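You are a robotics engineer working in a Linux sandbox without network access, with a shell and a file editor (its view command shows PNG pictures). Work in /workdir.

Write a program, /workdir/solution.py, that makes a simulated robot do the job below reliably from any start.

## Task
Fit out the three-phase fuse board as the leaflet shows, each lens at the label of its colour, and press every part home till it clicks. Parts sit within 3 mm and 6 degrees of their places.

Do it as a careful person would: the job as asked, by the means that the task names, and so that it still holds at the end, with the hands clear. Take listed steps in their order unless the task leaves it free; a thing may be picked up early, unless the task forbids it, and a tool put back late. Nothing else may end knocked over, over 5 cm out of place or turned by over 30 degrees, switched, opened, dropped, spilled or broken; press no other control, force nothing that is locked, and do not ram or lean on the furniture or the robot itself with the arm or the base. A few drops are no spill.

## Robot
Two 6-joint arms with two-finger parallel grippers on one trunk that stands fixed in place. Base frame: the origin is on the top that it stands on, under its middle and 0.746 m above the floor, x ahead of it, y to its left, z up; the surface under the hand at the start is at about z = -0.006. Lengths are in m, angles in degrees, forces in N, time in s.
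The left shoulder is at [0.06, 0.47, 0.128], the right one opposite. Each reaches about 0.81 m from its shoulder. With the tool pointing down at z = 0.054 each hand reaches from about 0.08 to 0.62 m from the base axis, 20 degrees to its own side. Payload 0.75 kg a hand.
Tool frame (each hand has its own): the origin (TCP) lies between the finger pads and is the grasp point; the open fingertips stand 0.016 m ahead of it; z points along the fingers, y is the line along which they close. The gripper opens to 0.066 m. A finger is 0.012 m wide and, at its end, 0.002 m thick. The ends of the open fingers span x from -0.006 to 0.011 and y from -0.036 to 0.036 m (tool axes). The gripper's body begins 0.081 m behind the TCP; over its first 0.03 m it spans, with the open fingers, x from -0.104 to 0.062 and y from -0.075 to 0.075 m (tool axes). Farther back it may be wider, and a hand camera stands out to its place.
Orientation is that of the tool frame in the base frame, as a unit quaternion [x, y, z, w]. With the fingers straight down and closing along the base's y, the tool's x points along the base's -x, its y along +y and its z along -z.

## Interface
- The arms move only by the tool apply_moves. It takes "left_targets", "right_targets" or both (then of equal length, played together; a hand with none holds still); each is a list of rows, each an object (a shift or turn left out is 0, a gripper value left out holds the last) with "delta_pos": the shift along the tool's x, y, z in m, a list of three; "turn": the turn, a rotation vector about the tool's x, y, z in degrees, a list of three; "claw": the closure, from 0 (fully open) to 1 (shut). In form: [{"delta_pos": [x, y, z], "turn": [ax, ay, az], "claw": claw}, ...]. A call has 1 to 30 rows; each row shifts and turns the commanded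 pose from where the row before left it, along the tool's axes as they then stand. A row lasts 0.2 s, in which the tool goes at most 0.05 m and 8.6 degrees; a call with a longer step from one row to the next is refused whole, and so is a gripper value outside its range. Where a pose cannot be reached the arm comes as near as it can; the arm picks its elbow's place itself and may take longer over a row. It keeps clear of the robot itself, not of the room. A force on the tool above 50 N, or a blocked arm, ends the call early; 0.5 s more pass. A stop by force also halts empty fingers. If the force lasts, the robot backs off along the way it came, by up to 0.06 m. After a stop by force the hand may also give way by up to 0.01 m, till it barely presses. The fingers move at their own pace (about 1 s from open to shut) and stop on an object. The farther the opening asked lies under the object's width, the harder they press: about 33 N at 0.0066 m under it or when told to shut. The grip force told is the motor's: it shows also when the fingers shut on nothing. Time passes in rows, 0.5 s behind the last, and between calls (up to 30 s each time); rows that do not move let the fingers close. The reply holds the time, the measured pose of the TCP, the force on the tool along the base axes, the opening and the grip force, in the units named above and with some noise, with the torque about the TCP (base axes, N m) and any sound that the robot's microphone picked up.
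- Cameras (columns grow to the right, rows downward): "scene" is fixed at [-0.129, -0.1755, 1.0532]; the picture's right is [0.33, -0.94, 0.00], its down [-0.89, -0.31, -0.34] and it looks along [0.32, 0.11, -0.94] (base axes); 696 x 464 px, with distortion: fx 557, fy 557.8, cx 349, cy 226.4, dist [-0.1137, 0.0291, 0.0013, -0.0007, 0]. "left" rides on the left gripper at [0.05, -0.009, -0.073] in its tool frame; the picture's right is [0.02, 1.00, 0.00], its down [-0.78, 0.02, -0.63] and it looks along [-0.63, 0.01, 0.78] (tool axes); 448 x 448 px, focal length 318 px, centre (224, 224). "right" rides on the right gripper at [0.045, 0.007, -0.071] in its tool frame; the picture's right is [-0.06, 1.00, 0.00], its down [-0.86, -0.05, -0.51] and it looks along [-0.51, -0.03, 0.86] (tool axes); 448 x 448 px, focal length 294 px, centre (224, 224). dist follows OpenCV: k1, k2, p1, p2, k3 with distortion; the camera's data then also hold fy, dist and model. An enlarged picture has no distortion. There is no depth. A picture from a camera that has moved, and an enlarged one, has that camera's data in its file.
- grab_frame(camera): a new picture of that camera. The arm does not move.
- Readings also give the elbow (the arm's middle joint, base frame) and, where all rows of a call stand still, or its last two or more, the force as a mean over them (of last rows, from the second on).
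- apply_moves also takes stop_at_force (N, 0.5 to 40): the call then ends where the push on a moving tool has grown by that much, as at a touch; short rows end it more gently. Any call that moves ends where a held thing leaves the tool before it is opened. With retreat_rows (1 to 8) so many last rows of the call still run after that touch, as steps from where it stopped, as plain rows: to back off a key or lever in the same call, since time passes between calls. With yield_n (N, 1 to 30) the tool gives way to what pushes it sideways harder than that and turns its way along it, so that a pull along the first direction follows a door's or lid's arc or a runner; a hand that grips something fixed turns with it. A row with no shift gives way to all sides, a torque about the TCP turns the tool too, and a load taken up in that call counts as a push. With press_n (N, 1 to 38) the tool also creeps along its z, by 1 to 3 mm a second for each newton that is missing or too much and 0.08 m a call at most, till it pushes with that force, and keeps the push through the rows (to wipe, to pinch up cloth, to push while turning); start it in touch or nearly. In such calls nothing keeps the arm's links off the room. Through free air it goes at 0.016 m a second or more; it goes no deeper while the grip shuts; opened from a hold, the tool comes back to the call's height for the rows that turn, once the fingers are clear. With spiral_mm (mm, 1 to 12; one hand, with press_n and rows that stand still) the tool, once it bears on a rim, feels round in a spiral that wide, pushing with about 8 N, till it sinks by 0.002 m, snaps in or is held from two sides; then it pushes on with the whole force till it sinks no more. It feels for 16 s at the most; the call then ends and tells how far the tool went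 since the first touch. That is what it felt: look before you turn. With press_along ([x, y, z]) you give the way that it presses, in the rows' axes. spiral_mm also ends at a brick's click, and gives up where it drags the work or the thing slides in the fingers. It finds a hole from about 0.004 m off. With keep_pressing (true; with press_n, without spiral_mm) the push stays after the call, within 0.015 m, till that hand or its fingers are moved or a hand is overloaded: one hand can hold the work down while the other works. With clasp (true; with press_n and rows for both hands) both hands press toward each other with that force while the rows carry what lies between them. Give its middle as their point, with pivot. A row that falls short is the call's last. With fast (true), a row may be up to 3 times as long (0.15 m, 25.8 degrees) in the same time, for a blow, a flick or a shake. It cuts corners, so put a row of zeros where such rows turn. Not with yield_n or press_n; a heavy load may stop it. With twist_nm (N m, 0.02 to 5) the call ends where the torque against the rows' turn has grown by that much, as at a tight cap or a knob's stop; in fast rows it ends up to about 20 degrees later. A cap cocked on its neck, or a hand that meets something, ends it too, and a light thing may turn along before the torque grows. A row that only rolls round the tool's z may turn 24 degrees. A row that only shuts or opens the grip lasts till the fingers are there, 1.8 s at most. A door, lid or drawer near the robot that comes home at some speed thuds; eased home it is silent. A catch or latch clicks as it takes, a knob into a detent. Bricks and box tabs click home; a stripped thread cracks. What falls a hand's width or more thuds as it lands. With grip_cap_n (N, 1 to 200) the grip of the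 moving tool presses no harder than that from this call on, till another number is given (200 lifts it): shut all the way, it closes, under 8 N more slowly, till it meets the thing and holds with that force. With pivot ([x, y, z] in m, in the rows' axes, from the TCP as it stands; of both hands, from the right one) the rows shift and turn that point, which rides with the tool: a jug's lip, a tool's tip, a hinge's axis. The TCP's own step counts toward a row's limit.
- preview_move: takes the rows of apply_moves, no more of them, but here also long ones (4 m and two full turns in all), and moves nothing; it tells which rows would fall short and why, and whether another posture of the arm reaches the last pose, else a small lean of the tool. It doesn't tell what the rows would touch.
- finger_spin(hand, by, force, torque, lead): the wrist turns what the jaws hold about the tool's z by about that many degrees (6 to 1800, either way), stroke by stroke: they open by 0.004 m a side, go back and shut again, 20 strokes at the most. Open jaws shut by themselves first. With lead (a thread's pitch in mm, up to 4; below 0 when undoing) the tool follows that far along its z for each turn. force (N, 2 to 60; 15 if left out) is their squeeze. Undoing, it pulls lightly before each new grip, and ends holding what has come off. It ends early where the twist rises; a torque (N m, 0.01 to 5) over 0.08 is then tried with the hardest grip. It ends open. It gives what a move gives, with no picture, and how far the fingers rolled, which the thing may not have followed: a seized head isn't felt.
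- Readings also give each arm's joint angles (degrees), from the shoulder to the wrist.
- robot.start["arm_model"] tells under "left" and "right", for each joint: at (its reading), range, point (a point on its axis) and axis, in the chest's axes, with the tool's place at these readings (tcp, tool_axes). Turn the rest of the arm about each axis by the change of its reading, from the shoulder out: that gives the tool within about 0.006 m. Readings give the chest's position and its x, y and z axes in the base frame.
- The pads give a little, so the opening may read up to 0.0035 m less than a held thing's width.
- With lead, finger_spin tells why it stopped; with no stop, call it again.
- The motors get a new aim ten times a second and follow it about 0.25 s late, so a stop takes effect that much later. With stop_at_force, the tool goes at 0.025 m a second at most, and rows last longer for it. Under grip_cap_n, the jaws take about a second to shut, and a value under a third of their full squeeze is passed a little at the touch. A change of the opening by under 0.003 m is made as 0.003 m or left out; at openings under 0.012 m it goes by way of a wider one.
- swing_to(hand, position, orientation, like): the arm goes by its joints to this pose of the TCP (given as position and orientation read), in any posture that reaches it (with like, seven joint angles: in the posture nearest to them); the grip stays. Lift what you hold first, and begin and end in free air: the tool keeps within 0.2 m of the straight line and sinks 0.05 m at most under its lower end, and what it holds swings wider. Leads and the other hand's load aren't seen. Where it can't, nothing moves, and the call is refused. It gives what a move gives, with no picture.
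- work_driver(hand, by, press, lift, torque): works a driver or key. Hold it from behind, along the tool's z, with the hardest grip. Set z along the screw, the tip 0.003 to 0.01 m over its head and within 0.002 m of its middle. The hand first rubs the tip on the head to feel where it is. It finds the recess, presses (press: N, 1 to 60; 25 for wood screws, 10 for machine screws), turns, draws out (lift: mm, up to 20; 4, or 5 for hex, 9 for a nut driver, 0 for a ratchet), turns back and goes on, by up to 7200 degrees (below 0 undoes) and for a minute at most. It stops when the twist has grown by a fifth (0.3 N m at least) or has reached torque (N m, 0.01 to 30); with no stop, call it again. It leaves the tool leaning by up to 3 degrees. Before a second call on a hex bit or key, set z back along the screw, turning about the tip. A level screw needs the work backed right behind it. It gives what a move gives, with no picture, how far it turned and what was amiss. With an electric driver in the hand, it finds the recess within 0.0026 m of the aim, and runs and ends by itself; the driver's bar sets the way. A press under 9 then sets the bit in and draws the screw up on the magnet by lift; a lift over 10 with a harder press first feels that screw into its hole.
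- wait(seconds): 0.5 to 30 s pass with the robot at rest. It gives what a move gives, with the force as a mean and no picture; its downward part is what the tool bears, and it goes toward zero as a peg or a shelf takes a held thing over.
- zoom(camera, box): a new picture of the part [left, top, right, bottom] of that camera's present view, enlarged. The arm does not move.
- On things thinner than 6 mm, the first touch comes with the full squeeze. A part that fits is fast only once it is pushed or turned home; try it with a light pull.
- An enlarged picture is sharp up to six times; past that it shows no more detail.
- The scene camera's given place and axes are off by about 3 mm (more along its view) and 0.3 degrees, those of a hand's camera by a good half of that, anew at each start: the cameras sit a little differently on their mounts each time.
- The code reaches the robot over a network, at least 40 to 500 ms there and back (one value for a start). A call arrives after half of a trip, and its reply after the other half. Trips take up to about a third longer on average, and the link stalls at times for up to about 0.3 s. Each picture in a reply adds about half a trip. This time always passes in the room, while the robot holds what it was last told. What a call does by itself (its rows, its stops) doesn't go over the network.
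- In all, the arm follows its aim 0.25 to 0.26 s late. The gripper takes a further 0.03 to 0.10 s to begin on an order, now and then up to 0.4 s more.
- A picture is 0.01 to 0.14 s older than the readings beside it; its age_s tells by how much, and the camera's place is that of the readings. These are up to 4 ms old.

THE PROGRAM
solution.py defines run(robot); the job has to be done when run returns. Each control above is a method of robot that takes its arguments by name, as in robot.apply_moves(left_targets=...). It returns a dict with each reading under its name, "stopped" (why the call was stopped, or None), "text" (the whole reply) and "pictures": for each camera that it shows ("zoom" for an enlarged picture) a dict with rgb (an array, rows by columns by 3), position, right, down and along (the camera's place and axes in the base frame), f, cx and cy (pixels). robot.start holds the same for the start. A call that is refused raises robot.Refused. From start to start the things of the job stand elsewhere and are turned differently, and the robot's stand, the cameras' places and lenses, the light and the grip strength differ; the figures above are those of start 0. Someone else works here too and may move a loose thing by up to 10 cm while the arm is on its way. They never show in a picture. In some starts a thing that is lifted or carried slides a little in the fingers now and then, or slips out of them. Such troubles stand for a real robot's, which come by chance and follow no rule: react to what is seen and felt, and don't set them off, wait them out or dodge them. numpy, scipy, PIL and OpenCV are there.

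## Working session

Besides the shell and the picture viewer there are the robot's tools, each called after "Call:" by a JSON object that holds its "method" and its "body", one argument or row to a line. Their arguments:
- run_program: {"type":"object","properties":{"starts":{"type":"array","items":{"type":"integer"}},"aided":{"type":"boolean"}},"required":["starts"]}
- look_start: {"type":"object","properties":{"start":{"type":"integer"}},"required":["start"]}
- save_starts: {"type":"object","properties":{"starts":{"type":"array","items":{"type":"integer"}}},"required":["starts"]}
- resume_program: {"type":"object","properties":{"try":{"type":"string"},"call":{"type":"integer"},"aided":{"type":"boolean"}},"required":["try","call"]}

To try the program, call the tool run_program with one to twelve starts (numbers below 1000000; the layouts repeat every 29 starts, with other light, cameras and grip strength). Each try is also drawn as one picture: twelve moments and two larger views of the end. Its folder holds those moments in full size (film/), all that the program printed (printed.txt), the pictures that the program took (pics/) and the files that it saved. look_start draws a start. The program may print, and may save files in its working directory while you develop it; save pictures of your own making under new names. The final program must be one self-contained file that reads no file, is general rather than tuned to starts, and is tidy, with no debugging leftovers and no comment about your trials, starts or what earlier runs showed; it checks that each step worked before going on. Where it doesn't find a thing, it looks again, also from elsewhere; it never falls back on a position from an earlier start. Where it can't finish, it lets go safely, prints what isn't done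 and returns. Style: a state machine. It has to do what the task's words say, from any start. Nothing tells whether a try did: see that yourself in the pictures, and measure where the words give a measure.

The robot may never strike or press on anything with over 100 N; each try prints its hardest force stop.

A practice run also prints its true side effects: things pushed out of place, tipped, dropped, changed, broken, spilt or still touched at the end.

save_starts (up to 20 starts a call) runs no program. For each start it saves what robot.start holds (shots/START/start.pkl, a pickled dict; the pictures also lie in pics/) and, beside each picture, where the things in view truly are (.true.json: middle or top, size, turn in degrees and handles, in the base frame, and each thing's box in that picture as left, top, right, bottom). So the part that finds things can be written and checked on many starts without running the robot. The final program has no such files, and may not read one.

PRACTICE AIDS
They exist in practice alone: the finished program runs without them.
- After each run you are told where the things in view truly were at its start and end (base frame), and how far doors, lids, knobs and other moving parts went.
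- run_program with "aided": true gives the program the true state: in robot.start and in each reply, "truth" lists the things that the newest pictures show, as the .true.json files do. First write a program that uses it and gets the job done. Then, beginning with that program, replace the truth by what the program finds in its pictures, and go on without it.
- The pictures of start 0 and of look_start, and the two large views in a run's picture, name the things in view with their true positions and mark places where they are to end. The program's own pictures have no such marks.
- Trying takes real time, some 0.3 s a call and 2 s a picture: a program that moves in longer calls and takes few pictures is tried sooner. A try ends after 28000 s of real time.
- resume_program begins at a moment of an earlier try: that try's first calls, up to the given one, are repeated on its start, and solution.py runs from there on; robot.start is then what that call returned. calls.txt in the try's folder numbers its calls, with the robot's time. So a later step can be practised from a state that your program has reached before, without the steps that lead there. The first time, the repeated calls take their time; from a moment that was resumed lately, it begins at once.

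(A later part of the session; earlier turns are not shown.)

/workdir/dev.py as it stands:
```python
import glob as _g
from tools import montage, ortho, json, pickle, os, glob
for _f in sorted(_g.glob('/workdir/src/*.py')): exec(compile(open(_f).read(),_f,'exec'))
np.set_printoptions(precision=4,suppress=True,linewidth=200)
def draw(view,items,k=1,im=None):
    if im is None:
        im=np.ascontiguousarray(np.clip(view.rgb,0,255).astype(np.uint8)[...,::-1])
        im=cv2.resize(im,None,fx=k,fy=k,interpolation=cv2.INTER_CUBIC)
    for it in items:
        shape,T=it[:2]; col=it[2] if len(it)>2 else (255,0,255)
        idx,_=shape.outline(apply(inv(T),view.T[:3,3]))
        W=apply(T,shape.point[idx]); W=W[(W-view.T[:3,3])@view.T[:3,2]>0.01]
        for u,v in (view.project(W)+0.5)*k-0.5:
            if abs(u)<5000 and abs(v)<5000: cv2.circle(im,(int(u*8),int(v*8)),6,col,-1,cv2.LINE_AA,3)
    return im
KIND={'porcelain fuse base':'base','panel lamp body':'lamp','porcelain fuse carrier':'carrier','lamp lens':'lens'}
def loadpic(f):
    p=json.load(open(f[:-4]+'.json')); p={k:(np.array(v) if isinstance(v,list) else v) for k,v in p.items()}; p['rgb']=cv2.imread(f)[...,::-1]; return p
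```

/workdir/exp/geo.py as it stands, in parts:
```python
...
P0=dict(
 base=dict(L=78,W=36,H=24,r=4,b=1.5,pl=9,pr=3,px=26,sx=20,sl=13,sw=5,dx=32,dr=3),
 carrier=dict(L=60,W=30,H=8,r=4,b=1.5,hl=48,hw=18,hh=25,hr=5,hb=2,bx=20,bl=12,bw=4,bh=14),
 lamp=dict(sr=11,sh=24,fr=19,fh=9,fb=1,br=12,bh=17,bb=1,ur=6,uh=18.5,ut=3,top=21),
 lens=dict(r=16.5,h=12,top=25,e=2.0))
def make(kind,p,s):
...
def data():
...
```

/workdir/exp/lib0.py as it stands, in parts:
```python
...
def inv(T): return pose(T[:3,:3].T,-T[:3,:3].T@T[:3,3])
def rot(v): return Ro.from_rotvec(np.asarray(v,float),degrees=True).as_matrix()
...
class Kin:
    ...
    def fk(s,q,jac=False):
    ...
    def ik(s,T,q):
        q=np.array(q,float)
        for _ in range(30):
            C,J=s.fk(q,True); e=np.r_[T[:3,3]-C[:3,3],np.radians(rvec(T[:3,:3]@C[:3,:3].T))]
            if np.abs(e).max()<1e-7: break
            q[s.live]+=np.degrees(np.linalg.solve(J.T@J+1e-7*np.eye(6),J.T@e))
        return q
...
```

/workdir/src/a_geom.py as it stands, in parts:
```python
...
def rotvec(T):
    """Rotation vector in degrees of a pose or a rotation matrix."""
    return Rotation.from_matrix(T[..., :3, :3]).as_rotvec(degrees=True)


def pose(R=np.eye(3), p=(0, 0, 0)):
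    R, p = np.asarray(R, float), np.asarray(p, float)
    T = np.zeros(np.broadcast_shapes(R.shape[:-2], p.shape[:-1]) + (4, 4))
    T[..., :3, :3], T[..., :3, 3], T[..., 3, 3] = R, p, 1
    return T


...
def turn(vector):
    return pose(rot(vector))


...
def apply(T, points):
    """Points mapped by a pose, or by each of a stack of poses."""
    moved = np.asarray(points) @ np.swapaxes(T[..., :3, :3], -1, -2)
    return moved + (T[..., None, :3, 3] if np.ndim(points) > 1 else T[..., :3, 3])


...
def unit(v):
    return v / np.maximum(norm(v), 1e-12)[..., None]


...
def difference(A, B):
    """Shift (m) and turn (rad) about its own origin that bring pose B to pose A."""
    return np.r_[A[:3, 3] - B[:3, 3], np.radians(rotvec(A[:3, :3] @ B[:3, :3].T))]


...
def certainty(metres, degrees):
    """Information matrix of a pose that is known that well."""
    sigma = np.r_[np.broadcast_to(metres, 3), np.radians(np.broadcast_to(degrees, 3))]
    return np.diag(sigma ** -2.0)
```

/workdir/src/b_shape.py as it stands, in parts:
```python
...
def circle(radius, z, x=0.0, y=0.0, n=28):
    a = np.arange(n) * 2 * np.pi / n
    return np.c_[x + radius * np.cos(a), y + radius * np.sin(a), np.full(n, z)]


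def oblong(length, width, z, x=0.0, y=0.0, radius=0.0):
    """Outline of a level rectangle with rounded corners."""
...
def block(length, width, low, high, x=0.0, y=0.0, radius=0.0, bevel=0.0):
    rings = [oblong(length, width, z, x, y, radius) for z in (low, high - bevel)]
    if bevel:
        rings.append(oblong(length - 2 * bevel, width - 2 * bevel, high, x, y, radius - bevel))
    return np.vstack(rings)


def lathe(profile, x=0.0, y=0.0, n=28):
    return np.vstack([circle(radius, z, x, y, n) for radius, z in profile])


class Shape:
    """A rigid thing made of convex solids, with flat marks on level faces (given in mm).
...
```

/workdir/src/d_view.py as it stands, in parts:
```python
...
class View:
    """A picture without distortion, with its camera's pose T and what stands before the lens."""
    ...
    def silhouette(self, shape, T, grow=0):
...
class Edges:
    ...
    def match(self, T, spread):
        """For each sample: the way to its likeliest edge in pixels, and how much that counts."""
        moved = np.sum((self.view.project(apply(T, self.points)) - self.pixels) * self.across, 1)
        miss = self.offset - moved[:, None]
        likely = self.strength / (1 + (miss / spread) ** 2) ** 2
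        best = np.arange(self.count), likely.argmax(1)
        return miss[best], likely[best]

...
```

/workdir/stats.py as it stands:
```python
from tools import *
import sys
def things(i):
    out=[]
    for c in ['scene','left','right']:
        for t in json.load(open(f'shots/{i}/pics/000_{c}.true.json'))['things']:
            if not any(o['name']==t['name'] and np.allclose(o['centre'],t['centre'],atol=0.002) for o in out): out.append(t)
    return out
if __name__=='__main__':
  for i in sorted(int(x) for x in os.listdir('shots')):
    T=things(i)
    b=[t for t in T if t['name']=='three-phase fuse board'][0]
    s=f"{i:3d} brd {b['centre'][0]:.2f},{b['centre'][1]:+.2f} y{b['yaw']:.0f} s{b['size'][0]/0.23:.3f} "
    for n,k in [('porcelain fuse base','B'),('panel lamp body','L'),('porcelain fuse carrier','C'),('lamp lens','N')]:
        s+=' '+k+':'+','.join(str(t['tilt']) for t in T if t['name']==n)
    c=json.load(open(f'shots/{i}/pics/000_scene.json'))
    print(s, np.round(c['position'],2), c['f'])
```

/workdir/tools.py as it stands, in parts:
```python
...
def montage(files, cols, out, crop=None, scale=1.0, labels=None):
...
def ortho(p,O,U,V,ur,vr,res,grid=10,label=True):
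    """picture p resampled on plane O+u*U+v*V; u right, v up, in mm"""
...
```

View /workdir/tmp/m.png

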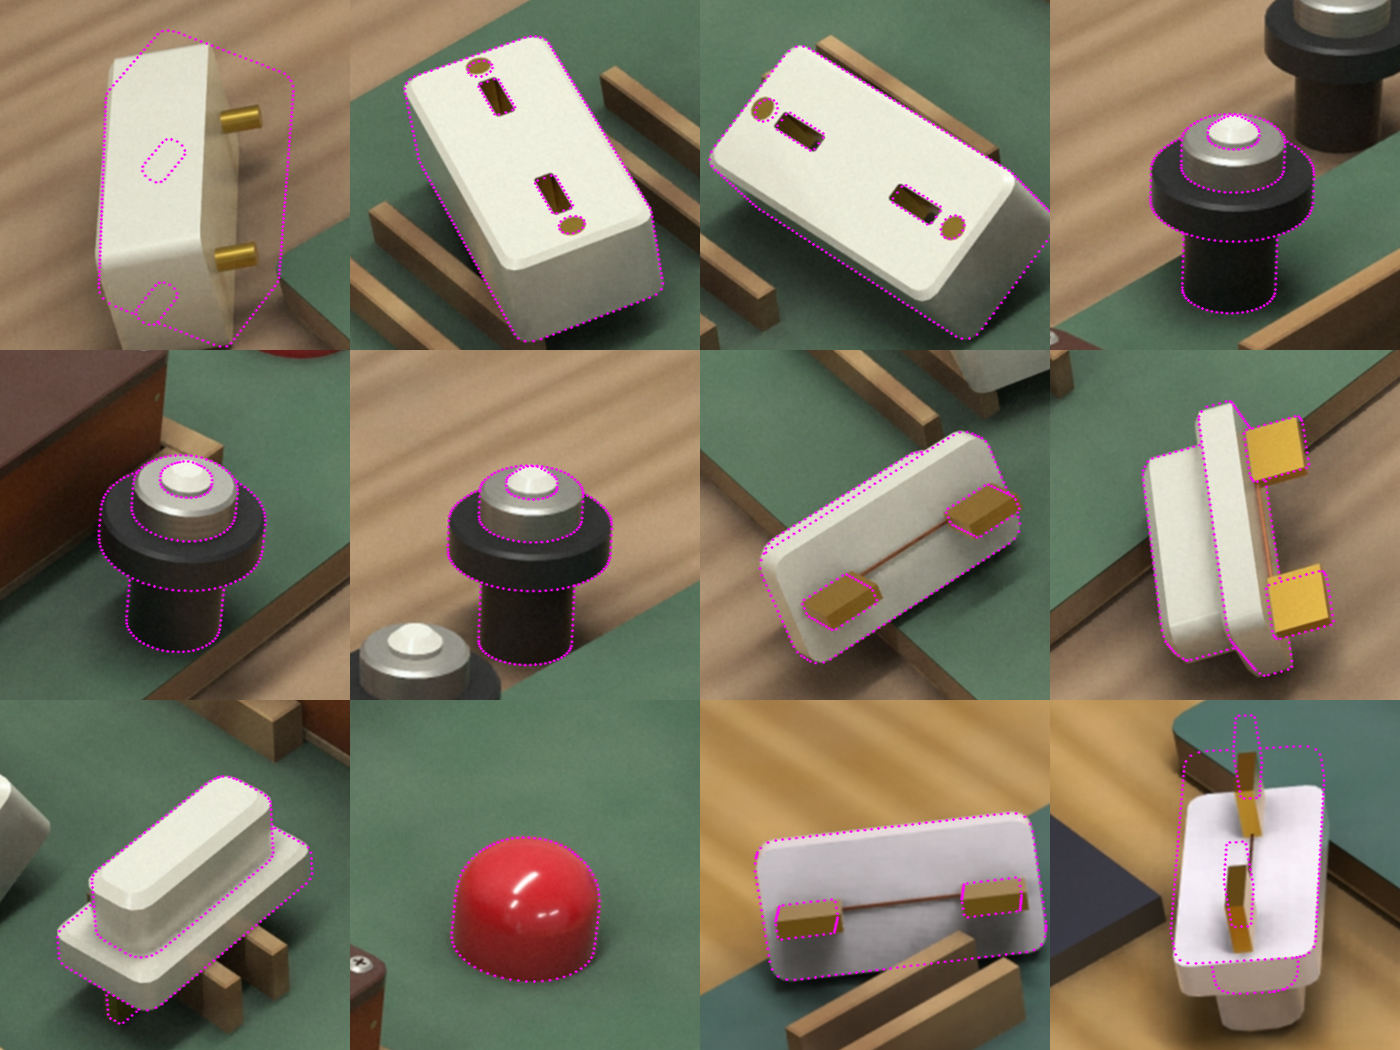

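```bash
cd /workdir; cat > exp/geo2.py <<'EOF'
import sys; sys.path.insert(0,'/workdir/exp')
from geo import *
D=data(); Ts=pickle.load(open('tmp/geoT.pkl','rb'))
rng=np.random.default_rng(0)
def prior(v,t):
    A=np.zeros((6,6)); a=unit(np.array(t['centre'])-v.T[:3,3]); A[:3,:3]=np.eye(3)/0.01**2+np.outer(a,a)/0.0002**2; A[3:,3:]=np.eye(3)/np.radians(5 if t['tilt'] or 'porc' in t['name'] else 0.2)**2; return A
for i,(kind,t,v,s) in enumerate(D):
    sh=make(kind,P0[kind],s); a=unit(np.array(t['centre'])-v.T[:3,3])
    best=None
    for k in range(60):
        T=Ts[i].copy(); R=T[:3,:3]
        if i==0: R=rot([0,0,rng.uniform(0,360)])@rot([90,0,0])
        elif k and t['tilt']: R=rot(rng.normal(0,4,3))@R
        c=apply(T,sh.middle)+(rng.normal(0,0.004,3) if k else 0); c+=a*((t['centre']-c)@a)
        f=Fit(sh,pose(R,c-R@sh.middle),[v],prior(v,t),(24,12,6,3))
        if best is None or f.support>best.support: best=f
    Ts[i]=best.T; print(kind,round(best.support,2),end='; ')
def cost(kind,p,keep=False):
    tot=0
    for i,(k,t,v,s) in enumerate(D):
        if k!=kind: continue
        sh=make(kind,p,s); f=Fit(sh,Ts[i],[v],prior(v,t),(6,))
        e=f.edges[0]; tot+=sum(e.length@e.match(f.T,sp)[1] for sp in (1.5,4))/e.length.sum()
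        if keep: Ts[i]=f.T
    return tot
P={}
for kind in P0:
    p=dict(P0[kind]); c=cost(kind,p,True); c=cost(kind,p)
    for step in (1,0.5,0.5,0.25,0.25,0.125):
        for k in p:
            for sg in (1,-1):
                while True:
                    q=dict(p); q[k]+=sg*step*(0.2 if k=='e' else 1)
                    try: d=cost(kind,q)
                    except Exception: break
                    if d>c+1e-3 and q[k]>0: p,c=q,d
                    else: break
        cost(kind,p,True); c=cost(kind,p)
    print(kind,round(c,2),p); P[kind]=p
ims=[draw(v,[(make(k,P[k],s),T)]) for (k,t,v,s),T in zip(D,Ts)]
montage([ims[i] for i in (0,2,3,6,7,8,9,19)],4,'tmp/m.png',crop=(173,57,523,427))
EOF
time python3 exp/geo2.py
```

```text
base 0.95; base 0.88; base 0.87; lamp 0.94; lamp 0.83; lamp 0.94; carrier 0.77; carrier 0.69; carrier 0.77; lens 0.87; lens 0.83; lens 0.81; base 0.93; base 0.89; base 0.71; lamp 0.67; lamp 0.91; lamp 0.48; carrier 0.85; carrier 0.91; carrier 0.56; lens 0.92; lens 0.85; lens 0.9; base 0.93; base 0.94; base 0.91; lamp 0.72; lamp 0.82; lamp 0.57; carrier 0.62; carrier 0.88; carrier 0.67; lens 0.71; lens 0.64; lens 0.7; base 16.03 {'L': 78.125, 'W': 36, 'H': 24, 'r': 4.125, 'b': 1.5, 'pl': 8.875, 'pr': 2.875, 'px': 26.25, 'sx': 21, 'sl': 12.5, 'sw': 4.5, 'dx': 33, 'dr': 3}
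carrier 15.2 {'L': 60.125, 'W': 30.25, 'H': 9.5, 'r': 4.25, 'b': 1.25, 'hl': 50.375, 'hw': 18.75, 'hh': 25.375, 'hr': 5.75, 'hb': 2.375, 'bx': 20, 'bl': 14, 'bw': 4, 'bh': 13.125}
lamp 11.97 {'sr': 10.75, 'sh': 24.125, 'fr': 19, 'fh': 9, 'fb': 1, 'br': 12, 'bh': 17, 'bb': 1.125, 'ur': 6, 'uh': 18.5, 'ut': 3.5, 'top': 21}
lens 15.09 {'r': 16.625, 'h': 13.25, 'top': 25.125, 'e': 2.0}
real	1m0.594s
user	1m0.577s
sys	0m0.200s
```

View /workdir/tmp/m.png

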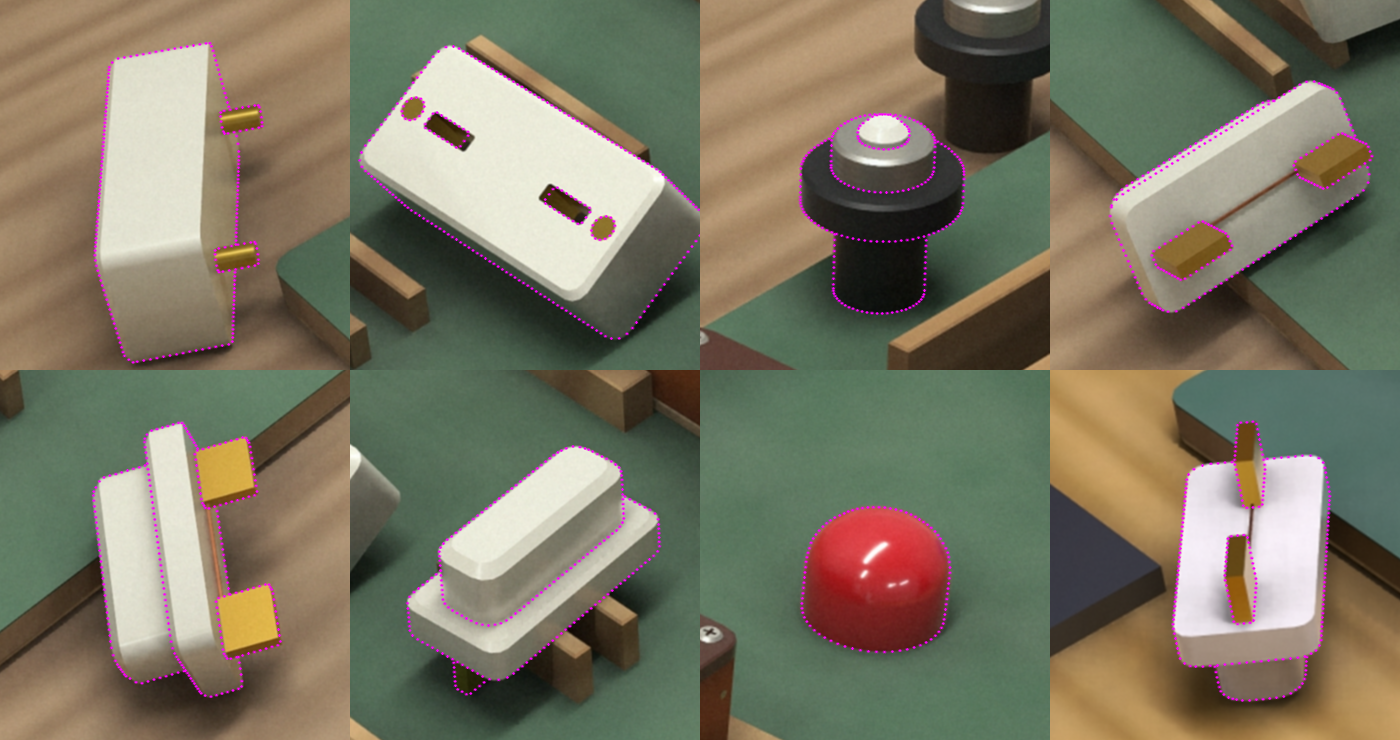

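```bash
cd /workdir; cat > src/c_models.py <<'EOF'


# ---------------------------------------------------------------- the kit (mm, at scale 1)
# The board's frame lies in the middle of its top, x toward the labels. A part's frame lies in
# the face that it is seated on, with the board's axes once it is fitted.

COLUMNS = (72, 0, -72)
FUSE_ROW, LAMP_ROW, LABEL_ROW = -28, 52, 80.5
MAT_LEVEL, TABLE_LEVEL = -42, -54
SIDES = (-1, 1)


def part_shapes(scale):
    base = Shape([(block(78, 36, 0, 24, radius=4, bevel=1.5), WHITE)]
                 + [(lathe([(2.9, -9), (2.9, 0)], x=26 * k, n=12), BRASS) for k in SIDES],
                 [(oblong(14.8, 4.8, 24, x=20 * k), HOLE, 1) for k in SIDES]
                 + [(circle(3, 24, x=33 * k, n=14), BRASS, 1) for k in SIDES], scale)
    carrier = Shape([(block(60, 30, 0, 10, radius=4, bevel=1.5), WHITE),
                     (block(50, 18, 10, 26, radius=5.5, bevel=2.3), WHITE)]
                    + [(block(14, 4, -13, 0, x=20 * k), BRASS) for k in SIDES], [], scale)
    lamp = Shape([(lathe([(10.9, -24), (10.9, 0)]), BLACK),
                  (lathe([(19, 0), (19, 8), (18, 9)]), BLACK),
                  (lathe([(12, 9), (12, 16), (11, 17)]), STEEL),
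                  (lathe([(6, 17), (6, 18.5), (3.5, 21)], n=16), STEEL)], [], scale)
    dome = [(16.5 * np.cos(a), 13 + 12 * np.sin(a)) for a in np.radians([0, 15, 30, 45, 60, 75, 88])]
    lens = Shape([(lathe([(16.5, 0)] + dome), GLASS)], [(circle(12.4, 0), GLASS, -1)], scale)
    return {"base": base, "lamp": lamp, "carrier": carrier, "lens": lens}


def board_shape(scale):
    marks = [(oblong(180, 240, 0, radius=6), BROWN, 1)]
    for y in COLUMNS:
        marks += [(circle(11.3, 0, LAMP_ROW, y), HOLE, 1), (oblong(11, 40, 0, LABEL_ROW, y), LABEL, 1)]
        marks += [(circle(3.3, 0, FUSE_ROW + 26 * k, y, n=12), HOLE, 1) for k in SIDES]
    return Shape([(block(176, 236, MAT_LEVEL, 0, radius=4), WOOD)], marks, scale, spacing=2.5)
EOF
cat > exp/kit.py <<'EOF'
import sys; sys.path.insert(0,'/workdir')
from dev import *
L=pickle.load(open('runs/007_start23/log.pkl','rb'))
s=0.735/0.76; sh=board_shape(s)
T=pose(rot([0,0,5.0]),[0.351,-0.02,0.0515]); v=View(L[0]['pic'])
f=Fit(sh,T,[v],certainty([.01,.01,.005],[.3,.3,2]),(20,10,5,3)); print(f.T,f.support); T=f.T
R=T[:3,:3]
a=ortho(L[2]['pic'],apply(T,np.array([0,0,-29*MM*s])),-R[:,1]*s,R[:,0]*s,(-390,-100),(-140,140),0.4)
b=ortho(L[1]['pic'],apply(T,np.array([0,0,-16*MM*s])),-R[:,1]*s,R[:,0]*s,(100,390),(-140,140),0.4)
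montage([a,b],2,'tmp/m.png')
EOF
python3 exp/kit.py
```

```text
[[ 0.9954 -0.0953  0.0045  0.3543]
 [ 0.0953  0.9954  0.0023 -0.0241]
 [-0.0047 -0.0019  1.      0.0582]
 [ 0.      0.      0.      1.    ]] 0.8107611426392529
```

View /workdir/tmp/m.png

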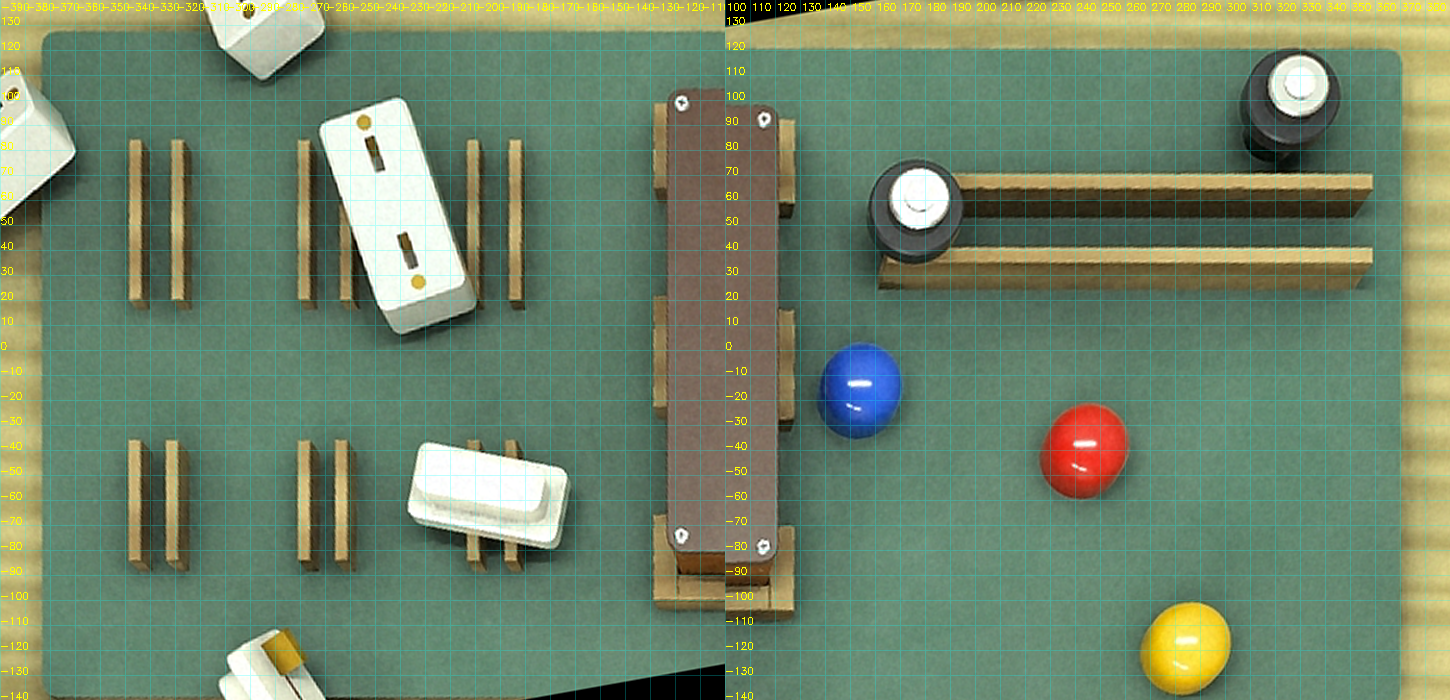

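```bash
cd /workdir; cat >> src/c_models.py <<'EOF'


def kit_shape(scale):
    solids = [(block(270, 760, TABLE_LEVEL, MAT_LEVEL, radius=8), GREEN)]
    for y, k in itertools.product((200, 268, 336), SIDES):
        solids += [(block(64, 5, MAT_LEVEL, MAT_LEVEL + 11, 52, y + 8.5 * k), WOOD),
                   (block(48, 5, MAT_LEVEL, MAT_LEVEL + 15, -62, y + 7.5 * k), WOOD)]
    solids += [(block(6, 196, MAT_LEVEL, MAT_LEVEL + 26, 52 + 15 * k, -260), WOOD) for k in SIDES]
    return Shape(solids, [], scale, spacing=5)
EOF
cat > exp/fing.py <<'EOF'
import sys; sys.path.insert(0,'/workdir')
from dev import *
V=[]
for i in range(0,40):
    d=pickle.load(open(f'shots/{i}/start.pkl','rb'))
    for h in ('left','right'):
        T=pose(Rotation.from_quat(d[h+'_orientation']).as_matrix(),d[h+'_position']); v=View(d['pictures'][h]); v.T=inv(T)@v.T; V.append((v,d[h+'_opening']))
V=V[::2][:15]+V[1::2][15:30]
S=[]
for r in ('007_start1','007_start23'):
    for l in pickle.load(open(f'runs/{r}/log.pkl','rb')):
        if l['tag']=='claw':
            v=View(l['pic']); v.T=inv(l['T'])@v.T; V.append((v,l['open'])); print(l['open'],end=' ')
        if l['tag'] in ('finger','grip'):
            v=View(l['pic']); v.T=inv(l['T'])@v.T; S.append((v,l['open'],l['tag']))
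p=dict(x0=-5,x1=5,zt=16,yi=0,yo=2,z1=-36,a0=-25,a1=25,ai=4,ao=24,z2=-50,b0=-30,b1=30,bi=5,bo=26)
def make(p,o):
    g=type('o',(),p); pts=np.array([[x,y,z] for xs,ys,z in (((g.x0,g.x1),(g.yi,g.yo),g.zt),((g.a0,g.a1),(g.ai,g.ao),g.z1),((g.b0,g.b1),(g.bi,g.bo),g.z2)) for x in xs for y in ys],float)+[0,o*500,0]
    return Shape([(pts*[1,k,1],BLACK) for k in SIDES],spacing=2.5)
F=[x for x in S if x[2]=='finger']
rng=np.random.default_rng(0); TS=[]
for v,o,_ in F:
    sh=make(p,o); TS.append(max((Fit(sh,pose(rot(rng.normal(0,2,3)),rng.normal(0,0.006,3)),[v],certainty(0.006,3),(30,15,8),expected=np.eye(4)) for k in range(30)),key=lambda f:f.support).T)
TV=[np.eye(4)]*len(V)
def cost(p,keep=False,sp=3):
    tot=0; cache={}
    for lst,TT,pr in ((V,TV,certainty(0.0012,0.15)),(F,TS,certainty(0.006,3))):
      for i,x in enumerate(lst):
        v,o=x[:2]; o=round(o,4)
        if o not in cache: cache[o]=make(p,o)
        f=Fit(cache[o],TT[i],[v],pr,(3*sp,),expected=np.eye(4)); e=f.edges[0]
        d=difference(f.T,np.eye(4))
        tot+=e.length@e.match(f.T,sp)[1]/e.length.sum()-0.01*d@pr@d
        if keep: TT[i]=f.T
    return tot
for step,sp in ((2,10),(1,5),(1,3),(0.5,2),(0.25,2)):
    cost(p,True,sp); c=cost(p,sp=sp)
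    for k in p:
        for sg in (1,-1):
            while k!='z2':
                q=dict(p); q[k]+=sg*step; d=cost(q,sp=sp)
                if d>c+1e-3: p,c=q,d
                else: break
    print(round(c,2),p)
E=np.array([T[:3,3] for T in TV[:30]])/MM; print(E.mean(0),E.std(0))
ims=[draw(x[0],[(make(p,x[1]),T)]) for x,T in list(zip(V,TV))[::14]+list(zip(V,TV))[-1:]]
montage(ims,4,'tmp/a.png',crop=(0,100,448,448),scale=0.77)
montage([draw(x[0],[(make(p,x[1]),T)]) for x,T in list(zip(F,TS))[1:5]],2,'tmp/b.png')
a=cv2.imread('tmp/a.png');b=cv2.imread('tmp/b.png'); cv2.imwrite('tmp/m.png',np.vstack([a,b[:,:a.shape[1]]]))
pickle.dump(TS,open('tmp/fingT.pkl','wb'))
EOF
time python3 exp/fing.py
```

```text
0.066 0.0529 0.04 0.026 0.0131 0.0 0.0657 0.0528 0.0396 0.0267 0.0125 0.0 41.94 {'x0': -1, 'x1': 5, 'zt': 18, 'yi': 0, 'yo': 2, 'z1': -40, 'a0': -25, 'a1': 25, 'ai': 6, 'ao': 26, 'z2': -50, 'b0': -22, 'b1': 28, 'bi': 5, 'bo': 26}
37.85 {'x0': -2, 'x1': 4, 'zt': 18, 'yi': 0, 'yo': 2, 'z1': -46, 'a0': -24, 'a1': 25, 'ai': 6, 'ao': 30, 'z2': -50, 'b0': -22, 'b1': 27, 'bi': 6, 'bo': 29}
36.39 {'x0': -2, 'x1': 7, 'zt': 17, 'yi': 0, 'yo': 2, 'z1': -48, 'a0': -24, 'a1': 25, 'ai': 6, 'ao': 31, 'z2': -50, 'b0': -25, 'b1': 25, 'bi': 7, 'bo': 31}
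35.48 {'x0': -1.5, 'x1': 7.5, 'zt': 17.5, 'yi': 0, 'yo': 2, 'z1': -49.5, 'a0': -24, 'a1': 24.5, 'ai': 6, 'ao': 31.5, 'z2': -50, 'b0': -26.0, 'b1': 23.0, 'bi': 7, 'bo': 31}
40.9 {'x0': -1.25, 'x1': 8.0, 'zt': 18.25, 'yi': 0, 'yo': 1.5, 'z1': -49.75, 'a0': -21.75, 'a1': 22.5, 'ai': 6.25, 'ao': 31.5, 'z2': -50, 'b0': -26.25, 'b1': 22.75, 'bi': 7, 'bo': 30.5}
[-0.4875  0.503  -1.059 ] [1.1716 0.8007 1.0715]
real	0m32.628s
user	0m32.449s
sys	0m0.340s
```

View /workdir/tmp/m.png

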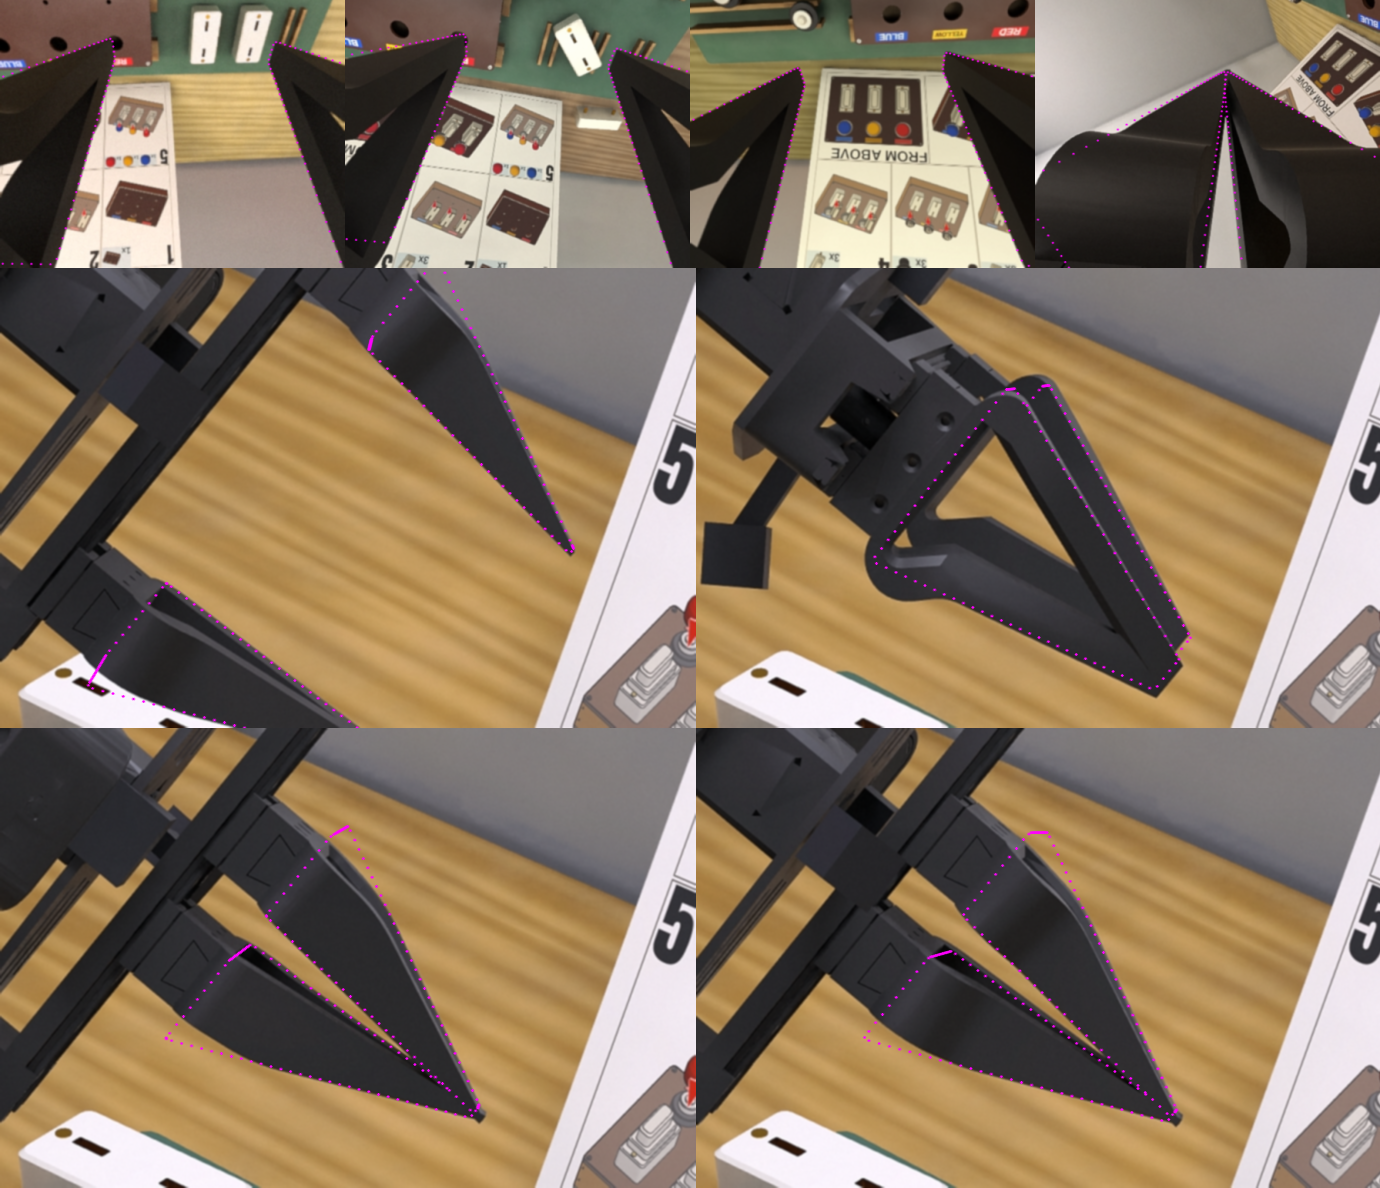

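```bash
cd /workdir; cat >> src/c_models.py <<'EOF'


# ---------------------------------------------------------------- the gripper (mm, tool frame)

def frustum(*levels):
    """Corners of a solid given as (z, x from, x to, y from, y to) at some levels."""
    return np.array([(x, y, z) for z, x0, x1, y0, y1 in levels for x in (x0, x1) for y in (y0, y1)], float)


FINGER = (frustum((17, -2, 7.5, 0, 1.5), (-35, -22, 19, 5.4, 24)),
          frustum((-35, -22, 19, 5.4, 24), (-43, -25, 26.5, 6.5, 26), (-50, -26, 28, 7, 27), (-56, -24, 25, 7, 27)))


def finger_solids(opening):
    return [(points + [0, opening / MM / 2, 0]) * [1, k, 1] for points in FINGER for k in SIDES]


def finger_shape(opening):
    return Shape([(points, BLACK) for points in finger_solids(opening)], spacing=2.5)
EOF
cat > exp/cal.py <<'EOF'
import sys; sys.path.insert(0,'/workdir')
from dev import *
from stats import things
rng=np.random.default_rng(0); out=[]; ims=[]
for run,st in (('007_start1',1),('007_start23',23)):
    L=pickle.load(open(f'runs/{run}/log.pkl','rb'))
    s=[t for t in things(st) if 'kit' in t['name']][0]['size'][0]/0.76; sh=board_shape(s); kit=kit_shape(s)
    b=[t for t in things(st) if 'three' in t['name']][0]
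    B=pose(rot([0,0,b['yaw']+90]),[*b['centre'][:2],b['centre'][2]+0.020*s])
    f=Fit(sh,B,[View(L[0]['pic'])],certainty([.01,.01,.005],[.3,.3,2]),(20,10,5,3)); print(f.support,difference(f.T,B))
    B[:3,:3]=rot([0,0,rotvec(f.T)[2]])
    for l in L:
        if l['tag']!='cal': continue
        v=View(l['pic']); v.covered=v.silhouette(finger_shape(l['open']),l['T'],8)
        best=None
        for k in range(60):
            T=v.T@turn(rng.normal(0,3,3))@inv(v.T)@B
            f=Fit(sh,T,[v],certainty(0.01,3),(24,12,6,3))
            if best is None or f.support*f.seen>best.support*best.seen: best=f
            if best.support>0.85: break
        Tt=B@inv(best.T)@l['T']
        out.append(dict(st=st,side=l['side'],q=l['q'],T=l['T'],cmd=l['cmd'],Tt=Tt,sup=best.support,seen=best.seen,info=best.information,Bf=best.T,B=B,cam=v.T))
        ims.append(draw(v,[(sh,best.T),(kit,best.T,(0,255,255)),(finger_shape(l['open']),l['T'],(0,255,0))]))
pickle.dump(out,open('tmp/cal.pkl','wb'))
montage(ims[::21],3,'tmp/m.png')
print(np.round([o['sup'] for o in out],2))
for o in out[:8]+out[30:38]+out[60:68]+out[90:98]:
    d=difference(o['Tt'],o['T']); print(o['st'],o['side'],o['q'][[0,1,3,4,5,6]].round(),(d[:3]/MM).round(1),np.degrees(d[3:]).round(1))
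EOF
time python3 exp/cal.py
```

```text
0.8183655892944419 [ 0.0013 -0.006   0.0008 -0.0017  0.0033 -0.0021]
0.8108324064811361 [ 0.0033 -0.0041  0.0068 -0.0023  0.0044  0.0082]
[0.93 0.91 0.92 0.91 0.88 0.89 0.79 0.96 0.83 0.84 0.92 0.86 0.84 0.87 0.91 0.9  0.96 0.95 0.86 0.85 0.83 0.87 0.86 0.84 0.84 0.95 0.87 0.67 0.75 0.85 0.93 0.85 0.97 0.89 0.91 0.94 0.89 0.89 0.88
 0.88 0.9  0.87 0.85 0.92 0.84 0.87 0.95 0.92 0.86 0.85 0.87 0.9  0.88 0.82 0.91 0.9  0.78 0.93 0.74 0.89 0.9  0.95 0.86 0.86 0.9  0.82 0.89 0.92 0.92 0.79 0.92 0.83 0.88 0.92 0.86 0.85 0.85 0.88
 0.89 0.96 0.95 0.87 0.91 0.87 0.84 0.86 0.89 0.71 0.76 0.88 0.88 0.91 0.94 0.9  0.91 0.89 0.95 0.89 0.91 0.94 0.9  0.94 0.91 0.95 0.93 0.91 0.84 0.85 0.96 0.89 0.95 0.83 0.87 0.88 0.9  0.82 0.88
 0.86 0.86 0.89]
1 left [ 32.  28.  70.  14.  97. -82.] [-1.1  2.  -5.3] [ 1.5 -0.8 -3.6]
1 left [ 58.   0. 111.  21.  45.  70.] [  0.5   0.5 -10.2] [ 2.1 -3.5 -4.2]
1 left [ 72.   9. 101. -23.  77.  41.] [ 5.  -1.4 -5.1] [ 2.8 -2.3 -3.9]
1 left [68. 27. 69. -7. 90. 40.] [ 2.7 -0.7 -6.2] [ 2.6 -2.1 -3.5]
1 left [ 56.  11. 100. -24.  58. -59.] [ 1.1  0.3 -3.3] [ 3.4 -1.8 -3.8]
1 left [ 53.  -2. 105. -20.  54. -85.] [ 0.9  0.6 -3.9] [ 3.6 -2.1 -3.4]
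1 left [ 46.  16.  80.  19.  72. 121.] [ 1.9  0.5 -8.4] [ 2.7 -2.1 -3.7]
1 left [ 60.  10. 102.   6.  45.  64.] [ 1.4 -0.5 -7.9] [ 2.7 -3.1 -4.2]
1 right [ 62.  -0. 107.  -1.  61.   9.] [-0.4  0.  -3.6] [ 0.2  0.5 -0.2]
1 right [ 68.  35.  53. -10. 100.  -0.] [-2.2 -0.8 -5.2] [ 0.2 -0.1 -0.2]
1 right [66. 19. 88. -7. 66.  7.] [-0.3 -1.2 -4.7] [ 0.4  0.4 -0. ]
1 right [73. 12. 88. -5. 75. 52.] [-1.2  1.7 -4.1] [-0.3  0.4 -0.5]
1 right [ 71.  26.  54.  -1.  82. 134.] [-4.7 -0.6 -6.1] [ 0.1 -0.4  0.2]
1 right [72. 28. 70. -7. 75. 95.] [-1.6 -1.  -4.9] [ 0.2  0.2 -0.1]
1 right [  58.   30.   47.  -12.   79. -146.] [-1.4  1.4 -3.3] [-0.1  0.3  0.1]
1 right [ 61.  -1. 113.  12.  40.  55.] [-0.8  1.5 -6.1] [-0.2 -0.4 -0.1]
23 left [ 60.   8. 100.  20.  48.  72.] [-2.6 -4.3 -1.4] [-0.8 -1.8 -1. ]
23 left [ 73.  17.  89. -23.  80.  37.] [-5.2 -4.5 -4.9] [-0.3  0.  -2.1]
23 left [ 69.  40.  45.  -7. 100.  37.] [-5.6 -4.8 -3.8] [-0.7 -0.3 -1.9]
23 left [ 58.  19.  87. -22.  62. -61.] [-5.1 -1.5 -1.7] [ 0.  -0.4 -1.8]
23 left [ 56.   7.  93. -20.  57. -86.] [-5.  -1.2 -0.8] [ 0.2 -1.  -1.6]
23 left [ 49.  27.  63.  19.  78. 124.] [-1.1 -4.9 -1.5] [-0.5 -1.6 -1. ]
23 left [ 73.  26.  81. -26.  51. 136.] [-3.7 -5.1 -1.5] [-0.1 -0.8 -1.9]
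23 left [62. 19. 88.  6. 50. 65.] [-2.9 -5.  -0.5] [-0.6 -1.  -1.4]
23 right [ 58.  -8. 114.  -1.  61.  10.] [-0.1 -1.7 -1.9] [ 0.7  1.6 -1.8]
23 right [ 65.  25.  69. -10.  94.   1.] [-2.4 -0.9 -5.4] [ 0.7  0.3 -1.5]
23 right [62. 11. 98. -8. 64.  7.] [ 0.3 -2.3 -3. ] [ 0.8  1.5 -1.6]
23 right [70.  4. 97. -5. 74. 53.] [-1.7 -0.7 -2.6] [ 0.2  1.6 -1.9]
23 right [ 68.  17.  68.  -2.  78. 136.] [-6.5 -2.7 -6.7] [ 0.6  0.6 -1. ]
23 right [69. 20. 82. -7. 71. 96.] [-1.5 -2.7 -4.6] [ 0.2  1.3 -1.8]
23 right [ 65.  33.  56.  -5. 102.  39.] [-1.8 -2.1 -3.3] [ 0.3  0.6 -1.3]
23 right [  55.   21.   61.  -12.   74. -145.] [-1.6  0.1 -4. ] [ 1.4  1.7 -1.1]
real	0m37.765s
user	0m37.841s
sys	0m0.108s
```

View /workdir/tmp/m.png

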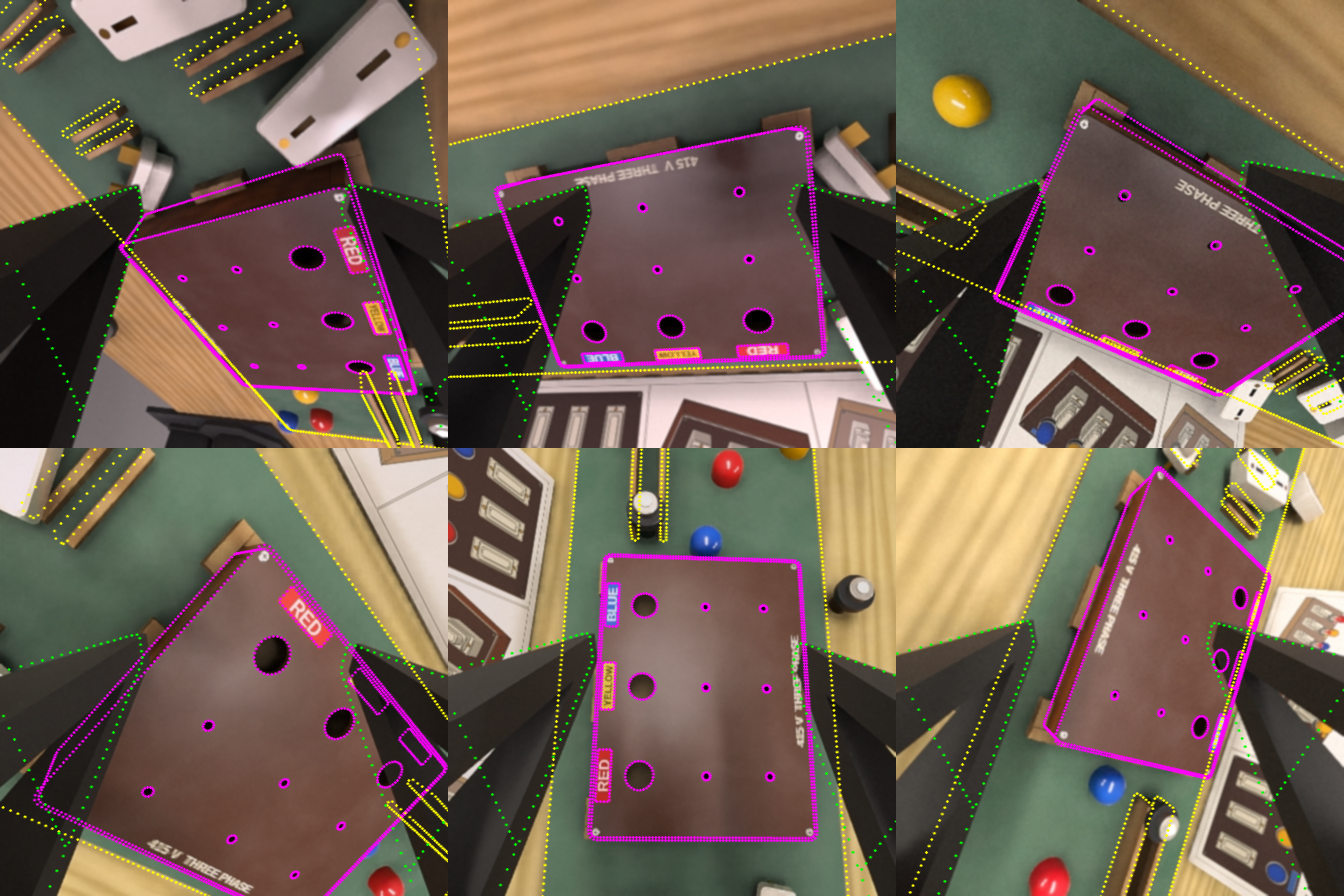

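```bash
cd /workdir; cat > exp/cal2.py <<'EOF'
import sys; sys.path.insert(0,'/workdir')
from dev import *
from tools import Kin
out=pickle.load(open('tmp/cal.pkl','rb'))
for st in (1,23):
  d0=pickle.load(open(f'shots/{st}/start.pkl','rb'))
  for side in ('left','right'):
    k=Kin(d0['arm_model'][side],np.array([0,0,0.128]))
    O=[o for o in out if o['st']==st and o['side']==side and o['sup']>0.78]
    def cols(o,names):
        T,J=k.fk(o['q'],True); R=T[:3,:3]; c=[]
        qc=k.ik(o['cmd'],o['q']); e=(qc-o['q'])[k.live]
        com=T[:3,3]+R@[-0.01,0,-0.11]; lever=(J[:3]+np.cross(J[3:].T,com-T[:3,3]).T)[2]
        for n in names:
            if n=='off': c.append(J)
            if n=='cam': c.append(np.vstack([R,np.zeros((3,3))]))
            if n=='camr': c.append(np.vstack([np.zeros((3,3)),R]))
            if n=='base': c.append(np.eye(6)[:,:3])
            if n=='baser': c.append(np.eye(6)[:,3:])
            if n=='flex': c.append((J*lever)[:,1:5])
            if n=='gsign': c.append((J*np.tanh(lever/0.01))[:,3:6])
            if n=='dir': c.append((J*np.tanh(e/0.2))[:,[0,3,4,5]])
        return np.hstack(c)
    W=np.r_[[1/0.001]*3,[1/np.radians(0.25)]*3]
    for names in (['off'],['base','baser'],['off','base'],['off','base','cam'],['off','base','cam','camr'],['off','base','cam','flex'],['off','base','cam','gsign'],['off','base','cam','dir'],['off','base','cam','baser'],['off','base','cam','camr','flex','gsign','dir']):
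        A=np.vstack([cols(o,names)*W[:,None] for o in O]); b=np.concatenate([difference(o['Tt'],o['T'])*W for o in O])
        x=np.linalg.solve(A.T@A+np.eye(A.shape[1])/0.1**2,A.T@b); r=((b-A@x).reshape(-1,6)/W)
        print(st,side,names,(np.sqrt((r[:,:3]**2).mean(0))/MM).round(1),np.degrees(np.sqrt((r[:,3:]**2).mean(0))).round(2), (np.degrees(x[:6]).round(1),(x[6:]/MM).round(1)) if names==['off','base','cam'] else '')
EOF
python3 exp/cal2.py
```

```text
1 left ['off'] [1.2 1.3 1.7] [0.27 0.35 0.22] 
1 left ['base', 'baser'] [1.6 1.1 2.1] [0.65 0.69 0.33] 
1 left ['off', 'base'] [0.8 0.9 1.4] [0.25 0.29 0.12] 
1 left ['off', 'base', 'cam'] [0.6 0.8 1.5] [0.24 0.28 0.13] (array([ 0.4,  0.3, -0.1, -2.8,  0.8, -3. ]), array([-1.5, -3.8, -4.5, -0.5, -0.9,  0.2]))
1 left ['off', 'base', 'cam', 'camr'] [0.6 0.8 1.4] [0.17 0.26 0.13] 
1 left ['off', 'base', 'cam', 'flex'] [0.6 0.7 1.4] [0.23 0.27 0.13] 
1 left ['off', 'base', 'cam', 'gsign'] [0.6 0.7 1.5] [0.22 0.27 0.14] 
1 left ['off', 'base', 'cam', 'dir'] [0.6 0.7 1.5] [0.25 0.28 0.13] 
1 left ['off', 'base', 'cam', 'baser'] [0.5 0.6 1.4] [0.19 0.27 0.1 ] 
1 left ['off', 'base', 'cam', 'camr', 'flex', 'gsign', 'dir'] [0.6 0.7 1.4] [0.17 0.23 0.12] 
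1 right ['off'] [2.  1.3 1.5] [0.3  0.36 0.3 ] 
1 right ['base', 'baser'] [1.8 1.1 1.3] [0.28 0.37 0.26] 
1 right ['off', 'base'] [1.7 1.1 1.4] [0.28 0.38 0.24] 
1 right ['off', 'base', 'cam'] [1.4 0.8 1.2] [0.26 0.36 0.22] (array([-0.6,  0.3, -0.6,  0.5,  0.4, -0.7]), array([-4.6,  0.6, -3.8,  0.4, -1.8,  1.7]))
1 right ['off', 'base', 'cam', 'camr'] [1.4 0.8 1.3] [0.27 0.31 0.22] 
1 right ['off', 'base', 'cam', 'flex'] [1.4 0.8 1.2] [0.24 0.35 0.22] 
1 right ['off', 'base', 'cam', 'gsign'] [1.4 0.8 1.2] [0.23 0.34 0.22] 
1 right ['off', 'base', 'cam', 'dir'] [1.4 0.8 1.3] [0.25 0.35 0.22] 
1 right ['off', 'base', 'cam', 'baser'] [1.4 0.8 1.2] [0.25 0.35 0.22] 
1 right ['off', 'base', 'cam', 'camr', 'flex', 'gsign', 'dir'] [1.3 0.8 1.2] [0.24 0.3  0.21] 
23 left ['off'] [1.9 2.1 1.1] [0.2  0.31 0.25] 
23 left ['base', 'baser'] [1.5 1.8 1.3] [0.36 0.47 0.36] 
23 left ['off', 'base'] [1.1 1.3 0.9] [0.18 0.22 0.13] 
23 left ['off', 'base', 'cam'] [0.5 0.5 0.9] [0.12 0.19 0.13] (array([-0.2,  0.2, -0.1, -0.1, -1.1, -1.8]), array([-7.3, -0.6, -1.3,  0.6, -1.9,  0.6]))
23 left ['off', 'base', 'cam', 'camr'] [0.5 0.5 0.9] [0.12 0.18 0.14] 
23 left ['off', 'base', 'cam', 'flex'] [0.5 0.5 0.9] [0.13 0.18 0.13] 
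23 left ['off', 'base', 'cam', 'gsign'] [0.5 0.5 0.9] [0.12 0.18 0.12] 
23 left ['off', 'base', 'cam', 'dir'] [0.5 0.5 0.9] [0.11 0.19 0.13] 
23 left ['off', 'base', 'cam', 'baser'] [0.5 0.5 0.8] [0.11 0.19 0.12] 
23 left ['off', 'base', 'cam', 'camr', 'flex', 'gsign', 'dir'] [0.5 0.5 0.9] [0.12 0.17 0.12] 
23 right ['off'] [1.7 1.4 1.3] [0.31 0.4  0.17] 
23 right ['base', 'baser'] [1.4 1.3 1.5] [0.43 0.43 0.35] 
23 right ['off', 'base'] [1.3 1.  1.2] [0.31 0.41 0.22] 
23 right ['off', 'base', 'cam'] [1.  0.8 1.1] [0.31 0.4  0.17] (array([-0.5,  0.3, -0.1,  1.4, -0.1,  0.9]), array([-2.2, -2.4,  1. , -0.3, -1.5,  2.6]))
23 right ['off', 'base', 'cam', 'camr'] [1.  0.8 1.1] [0.22 0.39 0.17] 
23 right ['off', 'base', 'cam', 'flex'] [1.  0.8 1.1] [0.29 0.4  0.17] 
23 right ['off', 'base', 'cam', 'gsign'] [1.  0.7 1.1] [0.3  0.4  0.17] 
23 right ['off', 'base', 'cam', 'dir'] [1.  0.8 1.1] [0.3  0.38 0.18] 
23 right ['off', 'base', 'cam', 'baser'] [1.  0.8 1.1] [0.29 0.41 0.16] 
23 right ['off', 'base', 'cam', 'camr', 'flex', 'gsign', 'dir'] [1.  0.8 1.1] [0.22 0.37 0.15] 
```

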